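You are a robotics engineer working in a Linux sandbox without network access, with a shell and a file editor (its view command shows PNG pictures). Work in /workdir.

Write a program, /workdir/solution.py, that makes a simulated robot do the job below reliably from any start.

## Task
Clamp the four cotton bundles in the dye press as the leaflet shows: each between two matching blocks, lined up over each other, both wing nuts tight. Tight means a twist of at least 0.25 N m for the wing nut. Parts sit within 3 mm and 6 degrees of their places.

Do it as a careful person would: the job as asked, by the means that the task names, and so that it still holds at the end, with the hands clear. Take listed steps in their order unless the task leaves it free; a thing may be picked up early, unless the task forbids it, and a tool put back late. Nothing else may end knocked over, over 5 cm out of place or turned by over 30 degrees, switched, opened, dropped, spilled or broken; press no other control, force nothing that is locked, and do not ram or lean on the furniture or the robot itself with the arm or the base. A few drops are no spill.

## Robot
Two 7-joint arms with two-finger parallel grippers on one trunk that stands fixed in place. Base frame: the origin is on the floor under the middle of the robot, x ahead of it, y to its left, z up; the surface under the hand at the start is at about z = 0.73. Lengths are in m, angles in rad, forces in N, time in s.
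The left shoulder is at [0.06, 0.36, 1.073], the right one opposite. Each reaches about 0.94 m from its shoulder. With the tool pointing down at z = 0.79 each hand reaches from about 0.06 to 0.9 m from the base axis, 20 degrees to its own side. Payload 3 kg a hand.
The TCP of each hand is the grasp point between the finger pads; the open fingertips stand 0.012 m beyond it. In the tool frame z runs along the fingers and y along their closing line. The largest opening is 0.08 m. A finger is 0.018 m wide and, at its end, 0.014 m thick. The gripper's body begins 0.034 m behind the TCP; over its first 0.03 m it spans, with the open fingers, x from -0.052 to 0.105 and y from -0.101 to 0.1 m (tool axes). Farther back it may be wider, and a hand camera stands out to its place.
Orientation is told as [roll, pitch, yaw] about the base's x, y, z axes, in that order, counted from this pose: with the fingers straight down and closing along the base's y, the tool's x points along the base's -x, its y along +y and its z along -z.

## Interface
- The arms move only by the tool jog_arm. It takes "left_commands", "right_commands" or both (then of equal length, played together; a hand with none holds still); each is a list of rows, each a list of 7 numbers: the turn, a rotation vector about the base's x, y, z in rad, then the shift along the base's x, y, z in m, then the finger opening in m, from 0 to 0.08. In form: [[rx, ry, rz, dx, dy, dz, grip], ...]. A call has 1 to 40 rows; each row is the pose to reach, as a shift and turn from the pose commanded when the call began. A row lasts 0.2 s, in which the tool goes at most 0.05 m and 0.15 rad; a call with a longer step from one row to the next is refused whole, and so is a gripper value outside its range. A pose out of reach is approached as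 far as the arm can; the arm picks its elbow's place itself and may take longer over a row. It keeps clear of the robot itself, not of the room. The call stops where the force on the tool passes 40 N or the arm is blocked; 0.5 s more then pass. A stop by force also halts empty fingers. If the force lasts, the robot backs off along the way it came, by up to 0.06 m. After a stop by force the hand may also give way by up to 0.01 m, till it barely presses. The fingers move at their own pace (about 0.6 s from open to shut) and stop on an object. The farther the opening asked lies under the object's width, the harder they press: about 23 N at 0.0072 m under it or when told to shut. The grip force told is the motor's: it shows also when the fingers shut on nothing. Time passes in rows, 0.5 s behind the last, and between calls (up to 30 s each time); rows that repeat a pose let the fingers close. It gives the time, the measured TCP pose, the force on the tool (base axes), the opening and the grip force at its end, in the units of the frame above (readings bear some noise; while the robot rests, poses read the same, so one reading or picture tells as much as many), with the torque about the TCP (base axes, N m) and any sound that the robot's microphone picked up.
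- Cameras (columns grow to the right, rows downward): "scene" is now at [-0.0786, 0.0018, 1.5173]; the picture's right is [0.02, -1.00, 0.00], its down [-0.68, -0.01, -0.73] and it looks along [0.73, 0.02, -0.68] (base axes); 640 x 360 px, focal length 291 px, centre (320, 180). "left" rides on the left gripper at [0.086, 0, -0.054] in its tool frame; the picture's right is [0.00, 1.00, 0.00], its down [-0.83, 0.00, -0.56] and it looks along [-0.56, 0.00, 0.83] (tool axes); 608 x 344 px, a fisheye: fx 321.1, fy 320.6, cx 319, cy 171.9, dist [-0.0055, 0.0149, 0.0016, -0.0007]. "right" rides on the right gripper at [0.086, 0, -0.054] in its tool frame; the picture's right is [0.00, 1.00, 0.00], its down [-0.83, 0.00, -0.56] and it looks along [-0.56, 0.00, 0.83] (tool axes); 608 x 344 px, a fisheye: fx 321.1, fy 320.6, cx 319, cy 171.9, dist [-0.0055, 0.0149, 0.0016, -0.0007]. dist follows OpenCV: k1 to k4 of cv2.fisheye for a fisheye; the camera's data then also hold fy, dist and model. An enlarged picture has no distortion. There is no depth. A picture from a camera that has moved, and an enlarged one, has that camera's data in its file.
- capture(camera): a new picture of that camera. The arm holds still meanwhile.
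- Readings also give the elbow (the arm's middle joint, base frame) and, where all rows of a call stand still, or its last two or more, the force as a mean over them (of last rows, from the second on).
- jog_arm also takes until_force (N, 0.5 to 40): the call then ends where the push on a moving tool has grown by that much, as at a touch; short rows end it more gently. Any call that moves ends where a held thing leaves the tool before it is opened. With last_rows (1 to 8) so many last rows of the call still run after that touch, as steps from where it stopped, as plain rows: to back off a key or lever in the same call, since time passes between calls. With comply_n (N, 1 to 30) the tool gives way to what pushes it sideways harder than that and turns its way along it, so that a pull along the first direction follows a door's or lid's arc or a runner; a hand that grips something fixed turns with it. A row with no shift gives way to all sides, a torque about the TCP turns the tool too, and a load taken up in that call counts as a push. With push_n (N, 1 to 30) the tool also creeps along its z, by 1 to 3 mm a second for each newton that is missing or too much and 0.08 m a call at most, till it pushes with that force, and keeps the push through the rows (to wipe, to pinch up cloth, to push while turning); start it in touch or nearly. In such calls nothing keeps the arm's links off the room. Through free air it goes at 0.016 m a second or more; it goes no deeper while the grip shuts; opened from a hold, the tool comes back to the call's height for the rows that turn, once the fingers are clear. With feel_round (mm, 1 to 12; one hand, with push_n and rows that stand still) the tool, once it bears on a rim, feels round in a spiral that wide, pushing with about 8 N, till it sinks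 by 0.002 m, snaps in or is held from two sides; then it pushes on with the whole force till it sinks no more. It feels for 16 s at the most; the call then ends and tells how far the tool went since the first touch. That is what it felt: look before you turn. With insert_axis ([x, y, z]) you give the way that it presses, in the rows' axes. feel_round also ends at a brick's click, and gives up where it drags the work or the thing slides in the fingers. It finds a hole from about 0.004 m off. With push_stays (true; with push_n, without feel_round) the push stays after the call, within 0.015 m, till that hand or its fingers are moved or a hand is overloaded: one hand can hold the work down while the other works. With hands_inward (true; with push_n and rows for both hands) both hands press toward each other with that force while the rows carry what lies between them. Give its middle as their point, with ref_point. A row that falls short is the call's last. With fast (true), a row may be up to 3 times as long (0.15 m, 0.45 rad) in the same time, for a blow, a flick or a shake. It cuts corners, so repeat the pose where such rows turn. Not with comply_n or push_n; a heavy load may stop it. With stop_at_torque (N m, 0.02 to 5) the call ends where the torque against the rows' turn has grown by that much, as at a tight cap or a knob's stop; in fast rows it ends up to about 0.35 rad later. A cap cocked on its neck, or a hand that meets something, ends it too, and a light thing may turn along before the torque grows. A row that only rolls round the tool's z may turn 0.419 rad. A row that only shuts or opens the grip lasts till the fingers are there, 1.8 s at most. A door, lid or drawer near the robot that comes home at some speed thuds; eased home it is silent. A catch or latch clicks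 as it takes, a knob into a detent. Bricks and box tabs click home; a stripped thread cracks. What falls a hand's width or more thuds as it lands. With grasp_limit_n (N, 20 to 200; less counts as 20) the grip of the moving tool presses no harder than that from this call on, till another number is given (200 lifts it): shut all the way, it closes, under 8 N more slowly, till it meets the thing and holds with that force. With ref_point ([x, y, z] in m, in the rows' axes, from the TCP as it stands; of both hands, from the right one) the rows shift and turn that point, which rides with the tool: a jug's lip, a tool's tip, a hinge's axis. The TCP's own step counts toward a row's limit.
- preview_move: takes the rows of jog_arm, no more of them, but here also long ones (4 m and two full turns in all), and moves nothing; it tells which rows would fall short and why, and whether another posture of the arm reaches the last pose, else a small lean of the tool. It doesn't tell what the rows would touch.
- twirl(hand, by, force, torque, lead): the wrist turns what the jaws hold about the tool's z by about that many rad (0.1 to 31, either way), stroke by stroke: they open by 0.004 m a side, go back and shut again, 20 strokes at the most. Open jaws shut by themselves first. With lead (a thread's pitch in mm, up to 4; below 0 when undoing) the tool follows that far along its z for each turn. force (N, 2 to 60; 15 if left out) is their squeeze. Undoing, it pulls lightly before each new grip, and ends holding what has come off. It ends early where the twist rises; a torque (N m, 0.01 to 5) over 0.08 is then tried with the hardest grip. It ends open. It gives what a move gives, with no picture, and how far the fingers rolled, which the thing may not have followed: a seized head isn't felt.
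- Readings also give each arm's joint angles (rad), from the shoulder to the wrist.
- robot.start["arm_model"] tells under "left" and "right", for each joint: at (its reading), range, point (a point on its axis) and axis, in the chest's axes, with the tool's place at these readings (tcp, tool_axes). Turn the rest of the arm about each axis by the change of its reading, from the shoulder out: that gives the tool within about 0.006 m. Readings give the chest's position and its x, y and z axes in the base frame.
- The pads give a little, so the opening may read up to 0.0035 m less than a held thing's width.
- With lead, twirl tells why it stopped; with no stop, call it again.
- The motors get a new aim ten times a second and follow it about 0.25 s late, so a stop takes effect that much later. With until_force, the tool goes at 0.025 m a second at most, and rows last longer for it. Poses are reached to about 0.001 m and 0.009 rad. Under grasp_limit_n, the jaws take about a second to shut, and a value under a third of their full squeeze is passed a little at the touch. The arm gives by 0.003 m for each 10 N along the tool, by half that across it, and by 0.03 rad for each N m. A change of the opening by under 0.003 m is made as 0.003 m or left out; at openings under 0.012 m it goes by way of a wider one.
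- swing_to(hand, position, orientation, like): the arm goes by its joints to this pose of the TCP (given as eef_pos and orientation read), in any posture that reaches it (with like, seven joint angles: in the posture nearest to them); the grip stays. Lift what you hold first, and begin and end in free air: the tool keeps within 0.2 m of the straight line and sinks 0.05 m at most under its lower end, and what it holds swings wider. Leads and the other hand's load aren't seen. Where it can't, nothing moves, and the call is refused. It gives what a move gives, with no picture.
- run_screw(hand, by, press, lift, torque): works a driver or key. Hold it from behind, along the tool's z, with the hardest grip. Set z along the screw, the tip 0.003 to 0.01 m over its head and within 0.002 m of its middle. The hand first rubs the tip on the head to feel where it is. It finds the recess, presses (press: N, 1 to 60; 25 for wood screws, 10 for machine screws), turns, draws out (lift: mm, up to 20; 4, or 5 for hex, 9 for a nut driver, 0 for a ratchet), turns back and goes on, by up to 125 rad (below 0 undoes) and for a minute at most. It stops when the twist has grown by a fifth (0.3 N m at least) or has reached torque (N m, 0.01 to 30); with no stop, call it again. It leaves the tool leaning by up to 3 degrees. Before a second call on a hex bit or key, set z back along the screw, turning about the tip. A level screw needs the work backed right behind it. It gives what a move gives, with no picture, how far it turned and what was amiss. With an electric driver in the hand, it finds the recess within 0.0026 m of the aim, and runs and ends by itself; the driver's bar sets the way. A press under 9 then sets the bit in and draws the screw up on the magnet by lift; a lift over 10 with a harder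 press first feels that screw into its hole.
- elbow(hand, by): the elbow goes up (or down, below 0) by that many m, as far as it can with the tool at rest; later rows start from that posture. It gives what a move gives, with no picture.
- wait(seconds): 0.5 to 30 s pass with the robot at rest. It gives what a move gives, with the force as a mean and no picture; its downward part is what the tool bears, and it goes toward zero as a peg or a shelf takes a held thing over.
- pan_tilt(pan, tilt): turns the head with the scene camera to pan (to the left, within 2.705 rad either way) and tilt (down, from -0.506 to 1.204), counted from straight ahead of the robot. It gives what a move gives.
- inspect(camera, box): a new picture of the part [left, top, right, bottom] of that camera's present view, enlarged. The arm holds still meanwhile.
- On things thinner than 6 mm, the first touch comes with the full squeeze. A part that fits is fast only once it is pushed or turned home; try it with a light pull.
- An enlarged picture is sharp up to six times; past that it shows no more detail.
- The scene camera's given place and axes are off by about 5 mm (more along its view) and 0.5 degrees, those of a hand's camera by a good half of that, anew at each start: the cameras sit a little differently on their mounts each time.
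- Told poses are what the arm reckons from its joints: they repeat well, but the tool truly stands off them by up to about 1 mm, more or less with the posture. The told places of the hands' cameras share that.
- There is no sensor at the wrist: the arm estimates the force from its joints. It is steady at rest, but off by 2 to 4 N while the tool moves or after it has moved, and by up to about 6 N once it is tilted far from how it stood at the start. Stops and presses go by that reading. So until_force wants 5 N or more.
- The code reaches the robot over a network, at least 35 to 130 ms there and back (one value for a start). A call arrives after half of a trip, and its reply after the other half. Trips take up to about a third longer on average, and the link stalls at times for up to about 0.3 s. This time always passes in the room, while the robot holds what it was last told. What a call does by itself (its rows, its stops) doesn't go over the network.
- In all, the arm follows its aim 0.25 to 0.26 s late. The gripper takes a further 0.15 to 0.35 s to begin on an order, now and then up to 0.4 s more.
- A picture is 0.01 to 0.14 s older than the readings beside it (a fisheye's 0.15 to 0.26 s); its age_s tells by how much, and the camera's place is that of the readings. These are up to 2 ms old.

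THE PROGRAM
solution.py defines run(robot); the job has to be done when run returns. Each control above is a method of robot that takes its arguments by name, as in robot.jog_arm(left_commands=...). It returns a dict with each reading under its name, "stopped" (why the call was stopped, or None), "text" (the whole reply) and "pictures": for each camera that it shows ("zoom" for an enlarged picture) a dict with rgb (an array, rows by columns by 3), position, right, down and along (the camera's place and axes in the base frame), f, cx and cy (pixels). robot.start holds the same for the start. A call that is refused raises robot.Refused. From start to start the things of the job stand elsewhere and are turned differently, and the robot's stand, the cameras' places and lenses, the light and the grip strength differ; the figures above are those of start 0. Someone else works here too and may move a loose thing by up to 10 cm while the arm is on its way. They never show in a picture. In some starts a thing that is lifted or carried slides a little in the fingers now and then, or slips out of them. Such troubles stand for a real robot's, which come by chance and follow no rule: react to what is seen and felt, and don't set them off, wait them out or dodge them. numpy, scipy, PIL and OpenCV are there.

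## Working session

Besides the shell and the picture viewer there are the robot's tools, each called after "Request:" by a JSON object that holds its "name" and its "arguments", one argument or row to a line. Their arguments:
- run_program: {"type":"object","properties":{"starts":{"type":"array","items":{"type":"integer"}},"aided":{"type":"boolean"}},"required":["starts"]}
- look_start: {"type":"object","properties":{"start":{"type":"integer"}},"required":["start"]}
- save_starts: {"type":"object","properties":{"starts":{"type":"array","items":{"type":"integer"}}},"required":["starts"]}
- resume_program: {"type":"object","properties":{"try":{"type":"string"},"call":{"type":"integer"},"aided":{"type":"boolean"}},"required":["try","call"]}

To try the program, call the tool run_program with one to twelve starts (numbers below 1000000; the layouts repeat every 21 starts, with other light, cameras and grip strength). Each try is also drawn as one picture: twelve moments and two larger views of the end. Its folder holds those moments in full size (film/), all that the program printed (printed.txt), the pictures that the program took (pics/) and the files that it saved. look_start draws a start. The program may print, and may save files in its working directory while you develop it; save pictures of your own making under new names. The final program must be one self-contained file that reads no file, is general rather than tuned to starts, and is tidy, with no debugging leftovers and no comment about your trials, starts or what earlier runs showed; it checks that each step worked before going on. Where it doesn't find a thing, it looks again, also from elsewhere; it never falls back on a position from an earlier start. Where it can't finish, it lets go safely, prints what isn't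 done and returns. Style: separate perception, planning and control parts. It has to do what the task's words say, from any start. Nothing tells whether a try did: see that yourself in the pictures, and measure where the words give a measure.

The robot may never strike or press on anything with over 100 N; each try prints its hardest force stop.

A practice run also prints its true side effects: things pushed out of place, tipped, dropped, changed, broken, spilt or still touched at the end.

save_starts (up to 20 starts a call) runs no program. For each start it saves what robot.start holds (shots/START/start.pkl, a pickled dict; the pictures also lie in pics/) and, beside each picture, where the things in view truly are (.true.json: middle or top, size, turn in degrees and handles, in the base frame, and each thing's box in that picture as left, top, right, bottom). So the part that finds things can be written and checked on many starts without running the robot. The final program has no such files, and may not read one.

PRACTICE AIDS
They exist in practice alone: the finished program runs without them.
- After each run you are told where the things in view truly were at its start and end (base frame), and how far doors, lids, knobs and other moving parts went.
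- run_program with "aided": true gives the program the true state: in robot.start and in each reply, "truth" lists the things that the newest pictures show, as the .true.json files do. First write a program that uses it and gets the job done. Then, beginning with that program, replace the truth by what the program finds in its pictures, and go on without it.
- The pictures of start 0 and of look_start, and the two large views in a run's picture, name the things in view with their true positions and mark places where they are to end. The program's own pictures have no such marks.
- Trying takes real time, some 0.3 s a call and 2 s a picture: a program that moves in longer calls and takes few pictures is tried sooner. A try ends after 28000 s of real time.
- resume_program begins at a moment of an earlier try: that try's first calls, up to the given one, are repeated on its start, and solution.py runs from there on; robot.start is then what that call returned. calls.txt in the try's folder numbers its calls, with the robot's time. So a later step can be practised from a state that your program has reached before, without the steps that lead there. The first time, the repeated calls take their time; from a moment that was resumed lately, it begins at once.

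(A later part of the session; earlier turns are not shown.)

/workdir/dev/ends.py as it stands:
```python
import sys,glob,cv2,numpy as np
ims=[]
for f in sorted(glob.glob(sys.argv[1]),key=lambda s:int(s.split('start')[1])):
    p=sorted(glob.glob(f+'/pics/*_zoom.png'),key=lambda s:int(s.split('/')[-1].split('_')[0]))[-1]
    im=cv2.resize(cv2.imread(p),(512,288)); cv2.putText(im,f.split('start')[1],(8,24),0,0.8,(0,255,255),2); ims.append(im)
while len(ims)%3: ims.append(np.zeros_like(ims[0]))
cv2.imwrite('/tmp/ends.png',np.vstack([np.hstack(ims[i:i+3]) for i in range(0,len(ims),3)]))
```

Request:
{"name": "run_program", "arguments": {
  "starts": [3004,3006,3008,3010,3011,3014,3018,3020,3022,3024,3030,3034]
}}

```text
start 3004: the program ran to its end; ended at 1108 s after 690 calls; force stops 0; side effects: none; picture: runs/087_start3004/film.png
truly, at the start (base frame, m): press base middle [0.72, 0.054, 0.817], turned -90.0 degrees; middle board middle [0.778, 0.355, 0.745], turned -90.0 degrees; clamp bar middle [0.782, -0.245, 0.746], turned -90.0 degrees; triangle block middle [0.592, 0.302, 0.746], turned -90.0 degrees; triangle block middle [0.682, 0.223, 0.746], turned -120.0 degrees; cotton bundle middle [0.587, -0.187, 0.748], turned -96.0 degrees; hexagon block middle [0.677, 0.459, 0.746], turned -65.0 degrees; hexagon block middle [0.588, 0.38, 0.746], turned -95.0 degrees; cotton bundle middle [0.588, -0.287, 0.748], turned -92.0 degrees; round block middle [0.678, 0.303, 0.746], turned -40.0 degrees; round block middle [0.589, 0.224, 0.746], turned -70.0 degrees; cotton bundle middle [0.682, -0.186, 0.748], turned -88.0 degrees; square block middle [0.587, 0.458, 0.746], turned -15.0 degrees; square block middle [0.678, 0.381, 0.746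], turned -45.0 degrees; cotton bundle middle [0.683, -0.286, 0.748], turned -84.0 degrees; thick washer middle [0.637, -0.045, 0.743], turned 179.0 degrees
truly, at the end (base frame, m): press base middle [0.719, 0.054, 0.817], turned -90.0 degrees; middle board middle [0.72, 0.054, 0.813], turned -90.0 degrees; clamp bar middle [0.72, 0.055, 0.868], turned -90.0 degrees; triangle block middle [0.724, 0.096, 0.767], turned -91.0 degrees; triangle block middle [0.718, 0.099, 0.8], turned 30.0 degrees; cotton bundle middle [0.719, 0.096, 0.784], turned 1.0 degrees; hexagon block middle [0.72, 0.012, 0.8], turned -90.0 degrees; hexagon block middle [0.72, 0.012, 0.767], turned -90.0 degrees; cotton bundle middle [0.719, 0.012, 0.838], turned -90.0 degrees; round block middle [0.719, 0.096, 0.855], turned -39.0 degrees; round block middle [0.72, 0.097, 0.822], turned -69.0 degrees; cotton bundle middle [0.72, 0.011, 0.784], turned -90.0 degrees; square block middle [0.72, 0.013, 0.821], turned 0.0 degrees; square block middle [0.72, 0.011, 0.854], turned 0.0 degrees; cotton bundle middle [0.719, 0.096, 0.838], turned 1.0 degrees; thick washer middle [0.72, -0.053, 0.879], turned 177.0 degrees
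Done: the bundles are clamped and both wing nuts are tight.

start 3006: the program ran to its end; ended at 1178 s after 765 calls; force stops 0; side effects: none; picture: runs/087_start3006/film.png
truly, at the start (base frame, m): press base middle [0.777, -0.035, 0.817], turned -90.0 degrees; middle board middle [0.837, 0.265, 0.745], turned -90.0 degrees; clamp bar middle [0.836, -0.335, 0.746], turned -90.0 degrees; triangle block middle [0.651, 0.214, 0.746], turned -90.0 degrees; triangle block middle [0.74, 0.134, 0.746], turned -120.0 degrees; cotton bundle middle [0.641, -0.275, 0.748], turned -96.0 degrees; hexagon block middle [0.737, 0.37, 0.746], turned -65.0 degrees; hexagon block middle [0.647, 0.292, 0.746], turned -95.0 degrees; cotton bundle middle [0.641, -0.375, 0.748], turned -92.0 degrees; round block middle [0.737, 0.214, 0.746], turned -40.0 degrees; round block middle [0.647, 0.136, 0.746], turned -70.0 degrees; cotton bundle middle [0.736, -0.275, 0.748], turned -88.0 degrees; square block middle [0.647, 0.37, 0.746], turned -15.0 degrees; square block middle [0.737, 0.292, 0.746], turned -45.0 degrees; cotton bundle middle [0.736, -0.375, 0.748], turned -84.0 degrees; thick washer middle [0.687, -0.13, 0.743], turned 24.0 degrees
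truly, at the end (base frame, m): press base middle [0.715, -0.031, 0.817], turned -88.0 degrees; middle board middle [0.716, -0.031, 0.813], turned -88.0 degrees; clamp bar middle [0.716, -0.031, 0.868], turned -89.0 degrees; triangle block middle [0.719, 0.011, 0.767], turned -89.0 degrees; triangle block middle [0.719, 0.011, 0.8], turned -89.0 degrees; cotton bundle middle [0.717, -0.073, 0.784], turned -88.0 degrees; hexagon block middle [0.717, -0.072, 0.8], turned -88.0 degrees; hexagon block middle [0.717, -0.073, 0.767], turned -88.0 degrees; cotton bundle middle [0.718, -0.074, 0.838], turned -88.0 degrees; round block middle [0.715, 0.01, 0.855], turned -38.0 degrees; round block middle [0.715, 0.011, 0.822], turned -64.0 degrees; cotton bundle middle [0.714, 0.011, 0.784], turned -88.0 degrees; square block middle [0.717, -0.073, 0.821], turned 2.0 degrees; square block middle [0.717, -0.074, 0.854], turned -88.0 degrees; cotton bundle middle [0.714, 0.011, 0.838], turned -89.0 degrees; thick washer middle [0.712, 0.077, 0.88], turned 27.0 degrees
Looking again: stopped in row 4 (right hand): the held thing left the tool; the commanded pose is now the measured one
Looking again: stopped in row 7 (left hand): the held thing left the tool; the commanded pose is now the measured one
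Done: the bundles are clamped and both wing nuts are tight.

start 3008: the program ran to its end; ended at 985 s after 623 calls; force stops 0; side effects: none; picture: runs/087_start3008/film.png
truly, at the start (base frame, m): press base middle [0.673, -0.042, 0.817], turned -90.0 degrees; middle board middle [0.732, 0.258, 0.745], turned -90.0 degrees; clamp bar middle [0.734, -0.342, 0.746], turned -90.0 degrees; triangle block middle [0.546, 0.207, 0.746], turned -90.0 degrees; triangle block middle [0.636, 0.127, 0.746], turned -120.0 degrees; cotton bundle middle [0.539, -0.282, 0.748], turned -96.0 degrees; hexagon block middle [0.632, 0.363, 0.746], turned -65.0 degrees; hexagon block middle [0.542, 0.285, 0.746], turned -95.0 degrees; cotton bundle middle [0.539, -0.382, 0.748], turned -92.0 degrees; round block middle [0.632, 0.207, 0.746], turned -40.0 degrees; round block middle [0.542, 0.129, 0.746], turned -70.0 degrees; cotton bundle middle [0.634, -0.282, 0.748], turned -88.0 degrees; square block middle [0.542, 0.363, 0.746], turned -15.0 degrees; square block middle [0.632, 0.285, 0.746], turned -45.0 degrees; cotton bundle middle [0.634, -0.382, 0.748], turned -84.0 degrees; thick washer middle [0.534, -0.031, 0.743], turned 19.0 degrees
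truly, at the end (base frame, m): press base middle [0.673, -0.042, 0.817], turned -90.0 degrees; middle board middle [0.674, -0.042, 0.813], turned -90.0 degrees; clamp bar middle [0.674, -0.042, 0.868], turned -90.0 degrees; triangle block middle [0.677, 0.0, 0.767], turned -90.0 degrees; triangle block middle [0.671, 0.003, 0.8], turned 30.0 degrees; cotton bundle middle [0.674, -0.084, 0.784], turned -90.0 degrees; hexagon block middle [0.674, -0.084, 0.8], turned -89.0 degrees; hexagon block middle [0.674, -0.084, 0.767], turned -89.0 degrees; cotton bundle middle [0.674, -0.085, 0.838], turned -90.0 degrees; round block middle [0.673, -0.001, 0.855], turned -40.0 degrees; round block middle [0.674, 0.0, 0.822], turned -70.0 degrees; cotton bundle middle [0.673, 0.0, 0.784], turned -90.0 degrees; square block middle [0.675, -0.085, 0.821], turned 0.0 degrees; square block middle [0.673, -0.085, 0.854], turned -90.0 degrees; cotton bundle middle [0.674, -0.001, 0.838], turned -90.0 degrees; thick washer middle [0.673, 0.066, 0.88], turned 19.0 degrees
Done: the bundles are clamped and both wing nuts are tight.

start 3010: the program ran to its end; ended at 1135 s after 718 calls; force stops 0; side effects: none; picture: runs/087_start3010/film.png
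truly, at the start (base frame, m): press base middle [0.778, -0.004, 0.817], turned -89.0 degrees; middle board middle [0.831, 0.297, 0.745], turned -89.0 degrees; clamp bar middle [0.844, -0.302, 0.746], turned -89.0 degrees; triangle block middle [0.646, 0.242, 0.746], turned -89.0 degrees; triangle block middle [0.737, 0.164, 0.746], turned -119.0 degrees; cotton bundle middle [0.648, -0.247, 0.748], turned -95.0 degrees; hexagon block middle [0.729, 0.4, 0.746], turned -64.0 degrees; hexagon block middle [0.64, 0.32, 0.746], turned -94.0 degrees; cotton bundle middle [0.65, -0.347, 0.748], turned -91.0 degrees; round block middle [0.732, 0.244, 0.746], turned -39.0 degrees; round block middle [0.644, 0.164, 0.746], turned -69.0 degrees; cotton bundle middle [0.743, -0.245, 0.748], turned -87.0 degrees; square block middle [0.639, 0.398, 0.746], turned -14.0 degrees; square block middle [0.73, 0.322, 0.746], turned -44.0 degrees; cotton bundle middle [0.745, -0.345, 0.748], turned -83.0 degrees; thick washer middle [0.625, 0.063, 0.743], turned 145.0 degrees
truly, at the end (base frame, m): press base middle [0.733, 0.001, 0.817], turned -89.0 degrees; middle board middle [0.734, 0.0, 0.813], turned -89.0 degrees; clamp bar middle [0.734, 0.0, 0.868], turned -89.0 degrees; triangle block middle [0.737, 0.042, 0.767], turned -89.0 degrees; triangle block middle [0.738, 0.043, 0.8], turned -90.0 degrees; cotton bundle middle [0.734, -0.042, 0.784], turned -89.0 degrees; hexagon block middle [0.734, -0.041, 0.8], turned -89.0 degrees; hexagon block middle [0.733, -0.041, 0.767], turned -89.0 degrees; cotton bundle middle [0.733, 0.042, 0.838], turned -90.0 degrees; round block middle [0.733, 0.043, 0.855], turned -38.0 degrees; round block middle [0.734, 0.041, 0.822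], turned -68.0 degrees; cotton bundle middle [0.734, 0.042, 0.784], turned -89.0 degrees; square block middle [0.734, -0.043, 0.821], turned 1.0 degrees; square block middle [0.734, -0.041, 0.854], turned 0.0 degrees; cotton bundle middle [0.734, -0.042, 0.838], turned -90.0 degrees; thick washer middle [0.733, 0.108, 0.88], turned 146.0 degrees
Done: the bundles are clamped and both wing nuts are tight.

start 3011: the program ran to its end; ended at 1299 s after 811 calls; force stops 0; side effects: none; picture: runs/087_start3011/film.png
truly, at the start (base frame, m): press base middle [0.717, -0.037, 0.817], turned -89.0 degrees; middle board middle [0.774, 0.264, 0.745], turned -89.0 degrees; clamp bar middle [0.78, -0.336, 0.746], turned -89.0 degrees; triangle block middle [0.588, 0.211, 0.746], turned -89.0 degrees; triangle block middle [0.679, 0.132, 0.746], turned -119.0 degrees; cotton bundle middle [0.585, -0.278, 0.748], turned -95.0 degrees; hexagon block middle [0.673, 0.368, 0.746], turned -64.0 degrees; hexagon block middle [0.584, 0.289, 0.746], turned -94.0 degrees; cotton bundle middle [0.586, -0.378, 0.748], turned -91.0 degrees; round block middle [0.675, 0.212, 0.746], turned -39.0 degrees; round block middle [0.585, 0.133, 0.746], turned -69.0 degrees; cotton bundle middle [0.68, -0.277, 0.748], turned -87.0 degrees; square block middle [0.583, 0.367, 0.746], turned -14.0 degrees; square block middle [0.674, 0.29, 0.746], turned -44.0 degrees; cotton bundle middle [0.681, -0.377, 0.748], turned -83.0 degrees; thick washer middle [0.538, -0.18, 0.743], turned -136.0 degrees
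truly, at the end (base frame, m): press base middle [0.717, -0.036, 0.817], turned -90.0 degrees; middle board middle [0.718, -0.037, 0.813], turned -90.0 degrees; clamp bar middle [0.718, -0.037, 0.868], turned -90.0 degrees; triangle block middle [0.721, 0.005, 0.767], turned -90.0 degrees; triangle block middle [0.715, 0.009, 0.8], turned 30.0 degrees; cotton bundle middle [0.717, -0.079, 0.784], turned -90.0 degrees; hexagon block middle [0.718, -0.078, 0.8], turned -89.0 degrees; hexagon block middle [0.717, -0.078, 0.767], turned -89.0 degrees; cotton bundle middle [0.718, -0.079, 0.838], turned -90.0 degrees; round block middle [0.717, 0.005, 0.855], turned -39.0 degrees; round block middle [0.718, 0.004, 0.822], turned -69.0 degrees; cotton bundle middle [0.717, 0.005, 0.784], turned -90.0 degrees; square block middle [0.718, -0.079, 0.821], turned 0.0 degrees; square block middle [0.718, -0.079, 0.854], turned -90.0 degrees; cotton bundle middle [0.717, 0.005, 0.838], turned -89.0 degrees; thick washer middle [0.718, -0.144, 0.879], turned -135.0 degrees
Looking again: stopped in row 14 (right hand): the held thing left the tool; the commanded pose is now the measured one
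Looking again: the triangle block isn't where it was expected
Looking again: stopped in row 9 (right hand): the held thing left the tool; the commanded pose is now the measured one
Looking again: stopped in row 3 (right hand): the held thing left the tool; the commanded pose is now the measured one
Done: the bundles are clamped and both wing nuts are tight.

start 3014: the program ran to its end; ended at 1039 s after 629 calls; force stops 0; side effects: none; picture: runs/087_start3014/film.png
truly, at the start (base frame, m): press base middle [0.731, 0.016, 0.817], turned -90.0 degrees; middle board middle [0.791, 0.316, 0.745], turned -90.0 degrees; clamp bar middle [0.791, -0.284, 0.746], turned -90.0 degrees; triangle block middle [0.605, 0.265, 0.746], turned -90.0 degrees; triangle block middle [0.695, 0.185, 0.746], turned -120.0 degrees; cotton bundle middle [0.596, -0.224, 0.748], turned -96.0 degrees; hexagon block middle [0.691, 0.421, 0.746], turned -65.0 degrees; hexagon block middle [0.601, 0.343, 0.746], turned -95.0 degrees; cotton bundle middle [0.596, -0.324, 0.748], turned -92.0 degrees; round block middle [0.691, 0.265, 0.746], turned -40.0 degrees; round block middle [0.601, 0.187, 0.746], turned -70.0 degrees; cotton bundle middle [0.691, -0.224, 0.748], turned -88.0 degrees; square block middle [0.601, 0.421, 0.746], turned -15.0 degrees; square block middle [0.691, 0.343, 0.746], turned -45.0 degrees; cotton bundle middle [0.691, -0.324, 0.748], turned -84.0 degrees; thick washer middle [0.517, 0.029, 0.743], turned -152.0 degrees
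truly, at the end (base frame, m): press base middle [0.731, 0.016, 0.817], turned -90.0 degrees; middle board middle [0.732, 0.016, 0.813], turned -90.0 degrees; clamp bar middle [0.732, 0.017, 0.868], turned -90.0 degrees; triangle block middle [0.736, 0.058, 0.767], turned -91.0 degrees; triangle block middle [0.73, 0.06, 0.8], turned 30.0 degrees; cotton bundle middle [0.731, -0.027, 0.784], turned -90.0 degrees; hexagon block middle [0.732, -0.026, 0.8], turned -90.0 degrees; hexagon block middle [0.731, -0.026, 0.767], turned -90.0 degrees; cotton bundle middle [0.731, -0.026, 0.838], turned -90.0 degrees; round block middle [0.731, 0.057, 0.855], turned -40.0 degrees; round block middle [0.732, 0.057, 0.822], turned -71.0 degrees; cotton bundle middle [0.731, 0.058, 0.784], turned -90.0 degrees; square block middle [0.731, -0.026, 0.822], turned -1.0 degrees; square block middle [0.732, -0.025, 0.855], turned 0.0 degrees; cotton bundle middle [0.732, 0.058, 0.838], turned -91.0 degrees; thick washer middle [0.731, 0.124, 0.879], turned -152.0 degrees
Done: the bundles are clamped and both wing nuts are tight.

start 3018: the program ran to its end; ended at 1087 s after 664 calls; force stops 0; side effects: none; picture: runs/087_start3018/film.png
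truly, at the start (base frame, m): press base middle [0.626, -0.039, 0.817], turned -91.0 degrees; middle board middle [0.692, 0.26, 0.745], turned -91.0 degrees; clamp bar middle [0.681, -0.34, 0.746], turned -91.0 degrees; triangle block middle [0.505, 0.212, 0.746], turned -91.0 degrees; triangle block middle [0.593, 0.131, 0.746], turned -121.0 degrees; cotton bundle middle [0.487, -0.276, 0.748], turned -97.0 degrees; hexagon block middle [0.593, 0.367, 0.746], turned -66.0 degrees; hexagon block middle [0.502, 0.29, 0.746], turned -96.0 degrees; cotton bundle middle [0.486, -0.376, 0.748], turned -93.0 degrees; round block middle [0.591, 0.211, 0.746], turned -41.0 degrees; round block middle [0.499, 0.134, 0.746], turned -71.0 degrees; cotton bundle middle [0.582, -0.278, 0.748], turned -89.0 degrees; square block middle [0.503, 0.368, 0.746], turned -16.0 degrees; square block middle [0.592, 0.289, 0.746], turned -46.0 degrees; cotton bundle middle [0.581, -0.378, 0.748], turned -85.0 degrees; thick washer middle [0.449, 0.076, 0.743], turned -108.0 degrees
truly, at the end (base frame, m): press base middle [0.626, -0.039, 0.817], turned -91.0 degrees; middle board middle [0.625, -0.04, 0.813], turned -91.0 degrees; clamp bar middle [0.626, -0.039, 0.868], turned -91.0 degrees; triangle block middle [0.631, 0.002, 0.767], turned -91.0 degrees; triangle block middle [0.625, 0.005, 0.8], turned 29.0 degrees; cotton bundle middle [0.625, -0.082, 0.784], turned -91.0 degrees; hexagon block middle [0.625, -0.082, 0.8], turned -91.0 degrees; hexagon block middle [0.625, -0.082, 0.767], turned -90.0 degrees; cotton bundle middle [0.625, -0.082, 0.838], turned -91.0 degrees; round block middle [0.627, 0.003, 0.855], turned -42.0 degrees; round block middle [0.627, 0.002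, 0.822], turned -72.0 degrees; cotton bundle middle [0.626, 0.002, 0.784], turned -91.0 degrees; square block middle [0.624, -0.083, 0.821], turned -1.0 degrees; square block middle [0.625, -0.081, 0.854], turned -1.0 degrees; cotton bundle middle [0.627, 0.002, 0.838], turned -91.0 degrees; thick washer middle [0.628, 0.069, 0.88], turned -98.0 degrees
Looking again: the hexagon block isn't where it was expected
Looking again: stopped in row 4 (right hand): the held thing left the tool; the commanded pose is now the measured one
Done: the bundles are clamped and both wing nuts are tight.

start 3020: the program ran to its end; ended at 1250 s after 764 calls; force stops 0; side effects: none; picture: runs/087_start3020/film.png
truly, at the start (base frame, m): press base middle [0.774, 0.016, 0.817], turned -90.0 degrees; middle board middle [0.835, 0.316, 0.745], turned -90.0 degrees; clamp bar middle [0.833, -0.284, 0.746], turned -90.0 degrees; triangle block middle [0.649, 0.265, 0.746], turned -90.0 degrees; triangle block middle [0.738, 0.185, 0.746], turned -120.0 degrees; cotton bundle middle [0.638, -0.224, 0.748], turned -96.0 degrees; hexagon block middle [0.735, 0.421, 0.746], turned -65.0 degrees; hexagon block middle [0.645, 0.343, 0.746], turned -95.0 degrees; cotton bundle middle [0.638, -0.324, 0.748], turned -92.0 degrees; round block middle [0.735, 0.265, 0.746], turned -40.0 degrees; round block middle [0.645, 0.187, 0.746], turned -70.0 degrees; cotton bundle middle [0.733, -0.224, 0.748], turned -88.0 degrees; square block middle [0.645, 0.421, 0.746], turned -15.0 degrees; square block middle [0.735, 0.343, 0.746], turned -45.0 degrees; cotton bundle middle [0.733, -0.324, 0.748], turned -84.0 degrees; thick washer middle [0.695, -0.124, 0.743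], turned 141.0 degrees
truly, at the end (base frame, m): press base middle [0.734, 0.0, 0.817], turned -90.0 degrees; middle board middle [0.735, -0.001, 0.813], turned -90.0 degrees; clamp bar middle [0.735, 0.0, 0.868], turned -90.0 degrees; triangle block middle [0.738, 0.042, 0.767], turned -90.0 degrees; triangle block middle [0.732, 0.044, 0.8], turned 31.0 degrees; cotton bundle middle [0.736, -0.043, 0.784], turned -90.0 degrees; hexagon block middle [0.734, -0.041, 0.8], turned -90.0 degrees; hexagon block middle [0.735, -0.042, 0.767], turned -90.0 degrees; cotton bundle middle [0.735, -0.043, 0.838], turned -90.0 degrees; round block middle [0.734, 0.041, 0.855], turned -40.0 degrees; round block middle [0.735, 0.041, 0.822], turned -68.0 degrees; cotton bundle middle [0.734, 0.042, 0.784], turned -89.0 degrees; square block middle [0.736, -0.042, 0.821], turned 0.0 degrees; square block middle [0.735, -0.042, 0.854], turned -90.0 degrees; cotton bundle middle [0.734, 0.042, 0.838], turned -90.0 degrees; thick washer middle [0.734, 0.108, 0.88], turned 116.0 degrees
Looking again: the hexagon block isn't where it was expected
Looking again: stopped in row 7 (left hand): the held thing left the tool; the commanded pose is now the measured one
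Done: the bundles are clamped and both wing nuts are tight.

start 3022: the program ran to its end; ended at 1202 s after 772 calls; force stops 0; side effects: none; picture: runs/087_start3022/film.png
truly, at the start (base frame, m): press base middle [0.762, 0.055, 0.817], turned -90.0 degrees; middle board middle [0.822, 0.355, 0.745], turned -90.0 degrees; clamp bar middle [0.822, -0.245, 0.746], turned -90.0 degrees; triangle block middle [0.636, 0.303, 0.746], turned -90.0 degrees; triangle block middle [0.725, 0.224, 0.746], turned -120.0 degrees; cotton bundle middle [0.627, -0.186, 0.748], turned -96.0 degrees; hexagon block middle [0.722, 0.46, 0.746], turned -65.0 degrees; hexagon block middle [0.632, 0.381, 0.746], turned -95.0 degrees; cotton bundle middle [0.627, -0.286, 0.748], turned -92.0 degrees; round block middle [0.722, 0.304, 0.746], turned -40.0 degrees; round block middle [0.632, 0.225, 0.746], turned -70.0 degrees; cotton bundle middle [0.722, -0.185, 0.748], turned -88.0 degrees; square block middle [0.632, 0.459, 0.746], turned -15.0 degrees; square block middle [0.722, 0.382, 0.746], turned -45.0 degrees; cotton bundle middle [0.722, -0.285, 0.748], turned -84.0 degrees; thick washer middle [0.642, 0.124, 0.743], turned 154.0 degrees
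truly, at the end (base frame, m): press base middle [0.729, -0.002, 0.817], turned -88.0 degrees; middle board middle [0.729, -0.002, 0.813], turned -88.0 degrees; clamp bar middle [0.73, -0.003, 0.868], turned -88.0 degrees; triangle block middle [0.732, 0.04, 0.767], turned -88.0 degrees; triangle block middle [0.732, 0.039, 0.8], turned -88.0 degrees; cotton bundle middle [0.727, 0.038, 0.784], turned -87.0 degrees; hexagon block middle [0.731, -0.045, 0.8], turned -87.0 degrees; hexagon block middle [0.731, -0.044, 0.767], turned -88.0 degrees; cotton bundle middle [0.728, 0.04, 0.838], turned -88.0 degrees; round block middle [0.728, 0.039, 0.855], turned -42.0 degrees; round block middle [0.728, 0.04, 0.822], turned -67.0 degrees; cotton bundle middle [0.731, -0.044, 0.838], turned -88.0 degrees; square block middle [0.732, -0.044, 0.821], turned 3.0 degrees; square block middle [0.731, -0.044, 0.854], turned -87.0 degrees; cotton bundle middle [0.731, -0.044, 0.784], turned -88.0 degrees; thick washer middle [0.725, 0.106, 0.88], turned 174.0 degrees
Looking again: the round block isn't where it was expected
Done: the bundles are clamped and both wing nuts are tight.

start 3024: the program ran to its end; ended at 1103 s after 684 calls; force stops 0; side effects: none; picture: runs/087_start3024/film.png
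truly, at the start (base frame, m): press base middle [0.794, 0.054, 0.817], turned 177.0 degrees; middle board middle [0.841, 0.314, 0.745], turned -91.0 degrees; clamp bar middle [0.829, -0.286, 0.746], turned -91.0 degrees; triangle block middle [0.654, 0.267, 0.746], turned -91.0 degrees; triangle block middle [0.742, 0.185, 0.746], turned -121.0 degrees; cotton bundle middle [0.635, -0.222, 0.748], turned -97.0 degrees; hexagon block middle [0.744, 0.421, 0.746], turned -66.0 degrees; hexagon block middle [0.652, 0.345, 0.746], turned -96.0 degrees; cotton bundle middle [0.633, -0.321, 0.748], turned -93.0 degrees; round block middle [0.74, 0.265, 0.746], turned -41.0 degrees; round block middle [0.649, 0.189, 0.746], turned -71.0 degrees; cotton bundle middle [0.73, -0.223, 0.748], turned -89.0 degrees; square block middle [0.654, 0.423, 0.746], turned -16.0 degrees; square block middle [0.742, 0.343, 0.746], turned -46.0 degrees; cotton bundle middle [0.728, -0.323, 0.748], turned -85.0 degrees; thick washer middle [0.702, -0.024, 0.743], turned 9.0 degrees
truly, at the end (base frame, m): press base middle [0.737, -0.005, 0.817], turned -88.0 degrees; middle board middle [0.738, -0.005, 0.813], turned -88.0 degrees; clamp bar middle [0.738, -0.005, 0.868], turned -88.0 degrees; triangle block middle [0.74, 0.037, 0.767], turned -88.0 degrees; triangle block middle [0.733, 0.04, 0.8], turned 32.0 degrees; cotton bundle middle [0.739, -0.048, 0.784], turned -88.0 degrees; hexagon block middle [0.739, -0.047, 0.8], turned -88.0 degrees; hexagon block middle [0.739, -0.047, 0.767], turned -87.0 degrees; cotton bundle middle [0.739, -0.048, 0.838], turned -88.0 degrees; round block middle [0.736, 0.036, 0.855], turned -39.0 degrees; round block middle [0.737, 0.037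, 0.822], turned -69.0 degrees; cotton bundle middle [0.736, 0.037, 0.784], turned -88.0 degrees; square block middle [0.739, -0.048, 0.854], turned 1.0 degrees; square block middle [0.739, -0.047, 0.821], turned -88.0 degrees; cotton bundle middle [0.736, 0.037, 0.838], turned -88.0 degrees; thick washer middle [0.741, -0.113, 0.879], turned 11.0 degrees
Done: the bundles are clamped and both wing nuts are tight.

start 3030: the program ran to its end; ended at 1374 s after 839 calls; force stops 0; side effects: none; picture: runs/087_start3030/film.png
truly, at the start (base frame, m): press base middle [0.872, -0.006, 0.817], turned -90.0 degrees; middle board middle [0.934, 0.294, 0.745], turned -90.0 degrees; clamp bar middle [0.929, -0.306, 0.746], turned -90.0 degrees; triangle block middle [0.747, 0.244, 0.746], turned -90.0 degrees; triangle block middle [0.836, 0.163, 0.746], turned -120.0 degrees; cotton bundle middle [0.735, -0.245, 0.748], turned -96.0 degrees; hexagon block middle [0.835, 0.399, 0.746], turned -65.0 degrees; hexagon block middle [0.744, 0.322, 0.746], turned -95.0 degrees; cotton bundle middle [0.734, -0.345, 0.748], turned -92.0 degrees; round block middle [0.833, 0.243, 0.746], turned -40.0 degrees; round block middle [0.743, 0.166, 0.746], turned -70.0 degrees; cotton bundle middle [0.83, -0.246, 0.748], turned -88.0 degrees; square block middle [0.745, 0.4, 0.746], turned -15.0 degrees; square block middle [0.834, 0.321, 0.746], turned -45.0 degrees; cotton bundle middle [0.829, -0.346, 0.748], turned -84.0 degrees; thick washer middle [0.781, -0.061, 0.743], turned -144.0 degrees
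truly, at the end (base frame, m): press base middle [0.716, -0.033, 0.817], turned -94.0 degrees; middle board middle [0.716, -0.032, 0.813], turned -94.0 degrees; clamp bar middle [0.717, -0.033, 0.868], turned -94.0 degrees; triangle block middle [0.723, 0.008, 0.767], turned -93.0 degrees; triangle block middle [0.718, 0.011, 0.8], turned 27.0 degrees; cotton bundle middle [0.719, 0.009, 0.784], turned -94.0 degrees; hexagon block middle [0.714, -0.074, 0.8], turned -94.0 degrees; hexagon block middle [0.714, -0.075, 0.767], turned -93.0 degrees; cotton bundle middle [0.714, -0.075, 0.784], turned -94.0 degrees; round block middle [0.72, 0.009, 0.855], turned -44.0 degrees; round block middle [0.719, 0.01, 0.822], turned -60.0 degrees; cotton bundle middle [0.714, -0.075, 0.838], turned -94.0 degrees; square block middle [0.713, -0.074, 0.822], turned -4.0 degrees; square block middle [0.714, -0.074, 0.854], turned -94.0 degrees; cotton bundle middle [0.719, 0.008, 0.838], turned -94.0 degrees; thick washer middle [0.71, -0.141, 0.879], turned -148.0 degrees
Done: the bundles are clamped and both wing nuts are tight.

start 3034: the program ran to its end; ended at 1190 s after 749 calls; force stops 0; side effects: none; picture: runs/087_start3034/film.png
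truly, at the start (base frame, m): press base middle [0.791, -0.106, 0.817], turned 84.0 degrees; middle board middle [0.844, 0.217, 0.745], turned -90.0 degrees; clamp bar middle [0.922, -0.44, 0.746], turned 87.0 degrees; triangle block middle [0.658, 0.166, 0.746], turned -90.0 degrees; triangle block middle [0.748, 0.086, 0.746], turned -120.0 degrees; cotton bundle middle [0.65, -0.323, 0.748], turned -96.0 degrees; hexagon block middle [0.744, 0.322, 0.746], turned -65.0 degrees; hexagon block middle [0.654, 0.244, 0.746], turned -95.0 degrees; cotton bundle middle [0.65, -0.423, 0.748], turned -92.0 degrees; round block middle [0.745, 0.166, 0.746], turned -40.0 degrees; round block middle [0.655, 0.088, 0.746], turned -70.0 degrees; cotton bundle middle [0.745, -0.323, 0.748], turned -88.0 degrees; square block middle [0.654, 0.322, 0.746], turned -15.0 degrees; square block middle [0.744, 0.244, 0.746], turned -45.0 degrees; cotton bundle middle [0.745, -0.423, 0.748], turned -84.0 degrees; thick washer middle [0.589, 0.038, 0.743], turned 81.0 degrees
truly, at the end (base frame, m): press base middle [0.744, -0.028, 0.817], turned 92.0 degrees; middle board middle [0.744, -0.028, 0.813], turned 92.0 degrees; clamp bar middle [0.744, -0.027, 0.868], turned 92.0 degrees; triangle block middle [0.747, -0.073, 0.8], turned -148.0 degrees; triangle block middle [0.747, -0.073, 0.767], turned -147.0 degrees; cotton bundle middle [0.743, 0.014, 0.784], turned -88.0 degrees; hexagon block middle [0.744, 0.012, 0.8], turned -27.0 degrees; hexagon block middle [0.742, 0.013, 0.767], turned -88.0 degrees; cotton bundle middle [0.742, 0.013, 0.838], turned -88.0 degrees; round block middle [0.745, -0.069, 0.855], turned -38.0 degrees; round block middle [0.746, -0.07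, 0.822], turned -37.0 degrees; cotton bundle middle [0.745, -0.07, 0.784], turned -88.0 degrees; square block middle [0.743, 0.013, 0.822], turned 2.0 degrees; square block middle [0.742, 0.014, 0.854], turned 2.0 degrees; cotton bundle middle [0.745, -0.07, 0.838], turned -88.0 degrees; thick washer middle [0.739, 0.079, 0.879], turned 83.0 degrees
Done: the bundles are clamped and both wing nuts are tight.
```

```bash
cd /workdir && cmp solution.py dev/final_v4.py && echo same && python3 -m py_compile solution.py && wc -l solution.py && python3 dev/ends.py 'runs/087*' && ls runs | tail -14 && sed -n 1,60p dev/told.py
```

```text
same
2670 solution.py
086_start3021
086_start3023
087_start3004
087_start3006
087_start3008
087_start3010
087_start3011
087_start3014
087_start3018
087_start3020
087_start3022
087_start3024
087_start3030
087_start3034
"""errors from the told end positions: per line start, then x y yaw of base, board, bar, tri, tri, bun, hex, hex, bun, rnd, rnd, bun, sq, sq, bun, washer"""
import sys,numpy as np
N='board bar tri tri bun hex hex bun rnd rnd bun sq sq bun wash'.split()
X=dict(board=[0],bar=[0],tri=[-42],rnd=[-42],hex=[42],sq=[42],bun=[-42,42],wash=[-108,108]); Y=dict(board=360,bar=180,tri=120,hex=60,sq=90,bun=90)
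for l in sys.stdin:
    v=np.array(l.split(),float); P=v[1:].reshape(-1,3); a=np.radians(P[0,2]); R=np.array([[np.cos(a),np.sin(a)],[-np.sin(a),np.cos(a)]]); E=[]
    for n,(x,y,t) in zip(N,P[1:]):
        c=np.array([x,y])-3.9*(n=='tri')*np.array([-np.sin(np.radians(t)),np.cos(np.radians(t))]); q=R@(c-P[0,:2])
        E.append((min(np.hypot(q[0]-k,q[1]) for k in X[n]),abs((t-P[0,2]+Y[n]/2)%Y[n]-Y[n]/2) if n in Y else 0,n))
    print(int(v[0]),len(E),'worst %.1f mm (%s), %d deg'%(max(E)[0],max(E)[2],max(e[1] for e in E)))
```

View /tmp/ends.png

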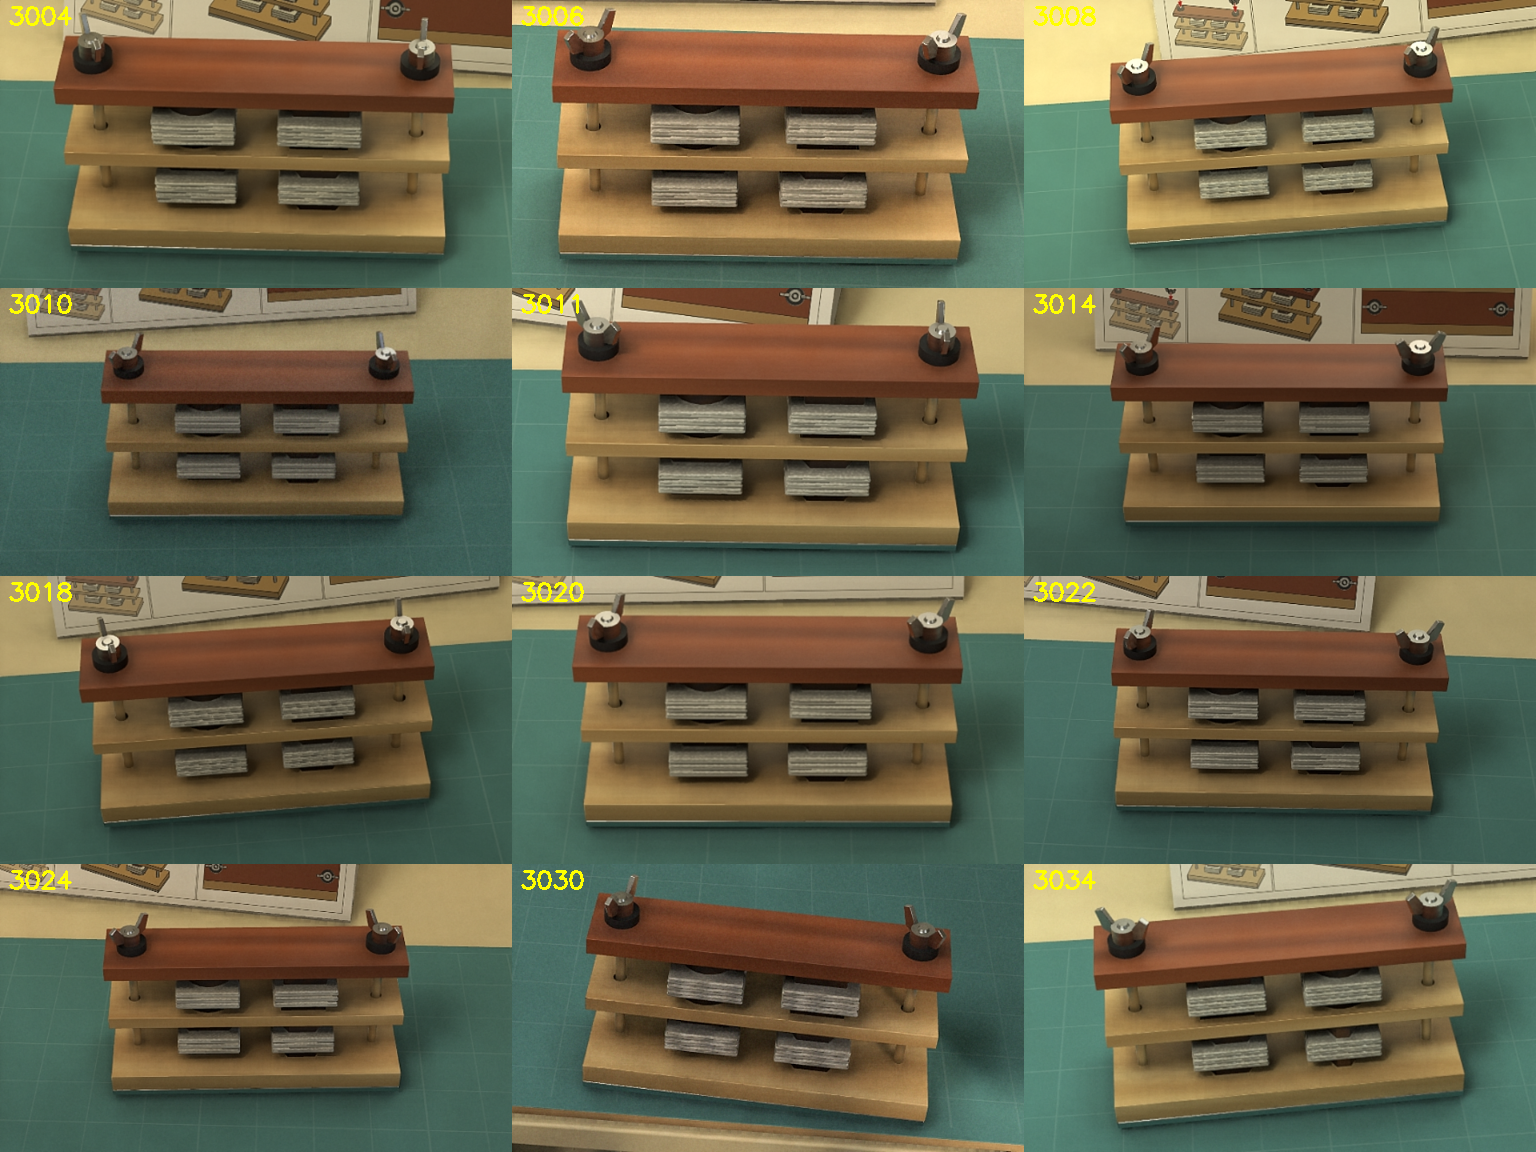

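```bash
cd /workdir && for d in runs/086* runs/087*; do echo "== $d"; cat $d/printed.txt | cut -c1-160; done
```

```text
== runs/086_start3003
Looking again: stopped in row 4 (left hand): the held thing left the tool; the commanded pose is now the measured one
Looking again: stopped in row 11 (right hand): the held thing left the tool; the commanded pose is now the measured one
Looking again: stopped in row 9 (right hand): the held thing left the tool; the commanded pose is now the measured one
Done: the bundles are clamped and both wing nuts are tight.
== runs/086_start3005
Looking again: the washer isn't where it was expected
Looking again: the arm fell short of its aim
Looking again: stopped in row 3 (left hand): the held thing left the tool; the commanded pose is now the measured one
Looking again: stopped in row 4 (left hand): the held thing left the tool; the commanded pose is now the measured one
Looking again: stopped in row 4 (left hand): the held thing left the tool; the commanded pose is now the measured one
Done: the bundles are clamped and both wing nuts are tight.
== runs/086_start3007
Done: the bundles are clamped and both wing nuts are tight.
== runs/086_start3009
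Looking again: stopped in row 4 (left hand): the held thing left the tool; the commanded pose is now the measured one
Done: the bundles are clamped and both wing nuts are tight.
== runs/086_start3012
Looking again: the cotton bundle isn't where it was expected
Done: the bundles are clamped and both wing nuts are tight.
== runs/086_start3013
Done: the bundles are clamped and both wing nuts are tight.
== runs/086_start3015
Done: the bundles are clamped and both wing nuts are tight.
== runs/086_start3016
Looking again: the cotton bundle isn't between the fingers
Done: the bundles are clamped and both wing nuts are tight.
== runs/086_start3017
Done: the bundles are clamped and both wing nuts are tight.
== runs/086_start3019
Looking again: the triangle block isn't where it was expected
Done: the bundles are clamped and both wing nuts are tight.
== runs/086_start3021
Looking again: stopped in row 4 (right hand): the held thing left the tool; the commanded pose is now the measured one
Done: the bundles are clamped and both wing nuts are tight.
== runs/086_start3023
Looking again: the triangle block isn't where it was expected
Done: the bundles are clamped and both wing nuts are tight.
== runs/087_start3004
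Done: the bundles are clamped and both wing nuts are tight.
== runs/087_start3006
Looking again: stopped in row 4 (right hand): the held thing left the tool; the commanded pose is now the measured one
Looking again: stopped in row 7 (left hand): the held thing left the tool; the commanded pose is now the measured one
Done: the bundles are clamped and both wing nuts are tight.
== runs/087_start3008
Done: the bundles are clamped and both wing nuts are tight.
== runs/087_start3010
Done: the bundles are clamped and both wing nuts are tight.
== runs/087_start3011
Looking again: stopped in row 14 (right hand): the held thing left the tool; the commanded pose is now the measured one
Looking again: the triangle block isn't where it was expected
Looking again: stopped in row 9 (right hand): the held thing left the tool; the commanded pose is now the measured one
Looking again: stopped in row 3 (right hand): the held thing left the tool; the commanded pose is now the measured one
Done: the bundles are clamped and both wing nuts are tight.
== runs/087_start3014
Done: the bundles are clamped and both wing nuts are tight.
== runs/087_start3018
Looking again: the hexagon block isn't where it was expected
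Looking again: stopped in row 4 (right hand): the held thing left the tool; the commanded pose is now the measured one
Done: the bundles are clamped and both wing nuts are tight.
== runs/087_start3020
Looking again: the hexagon block isn't where it was expected
Looking again: stopped in row 7 (left hand): the held thing left the tool; the commanded pose is now the measured one
Done: the bundles are clamped and both wing nuts are tight.
== runs/087_start3022
Looking again: the round block isn't where it was expected
Done: the bundles are clamped and both wing nuts are tight.
== runs/087_start3024
Done: the bundles are clamped and both wing nuts are tight.
== runs/087_start3030
Done: the bundles are clamped and both wing nuts are tight.
== runs/087_start3034
Done: the bundles are clamped and both wing nuts are tight.
```

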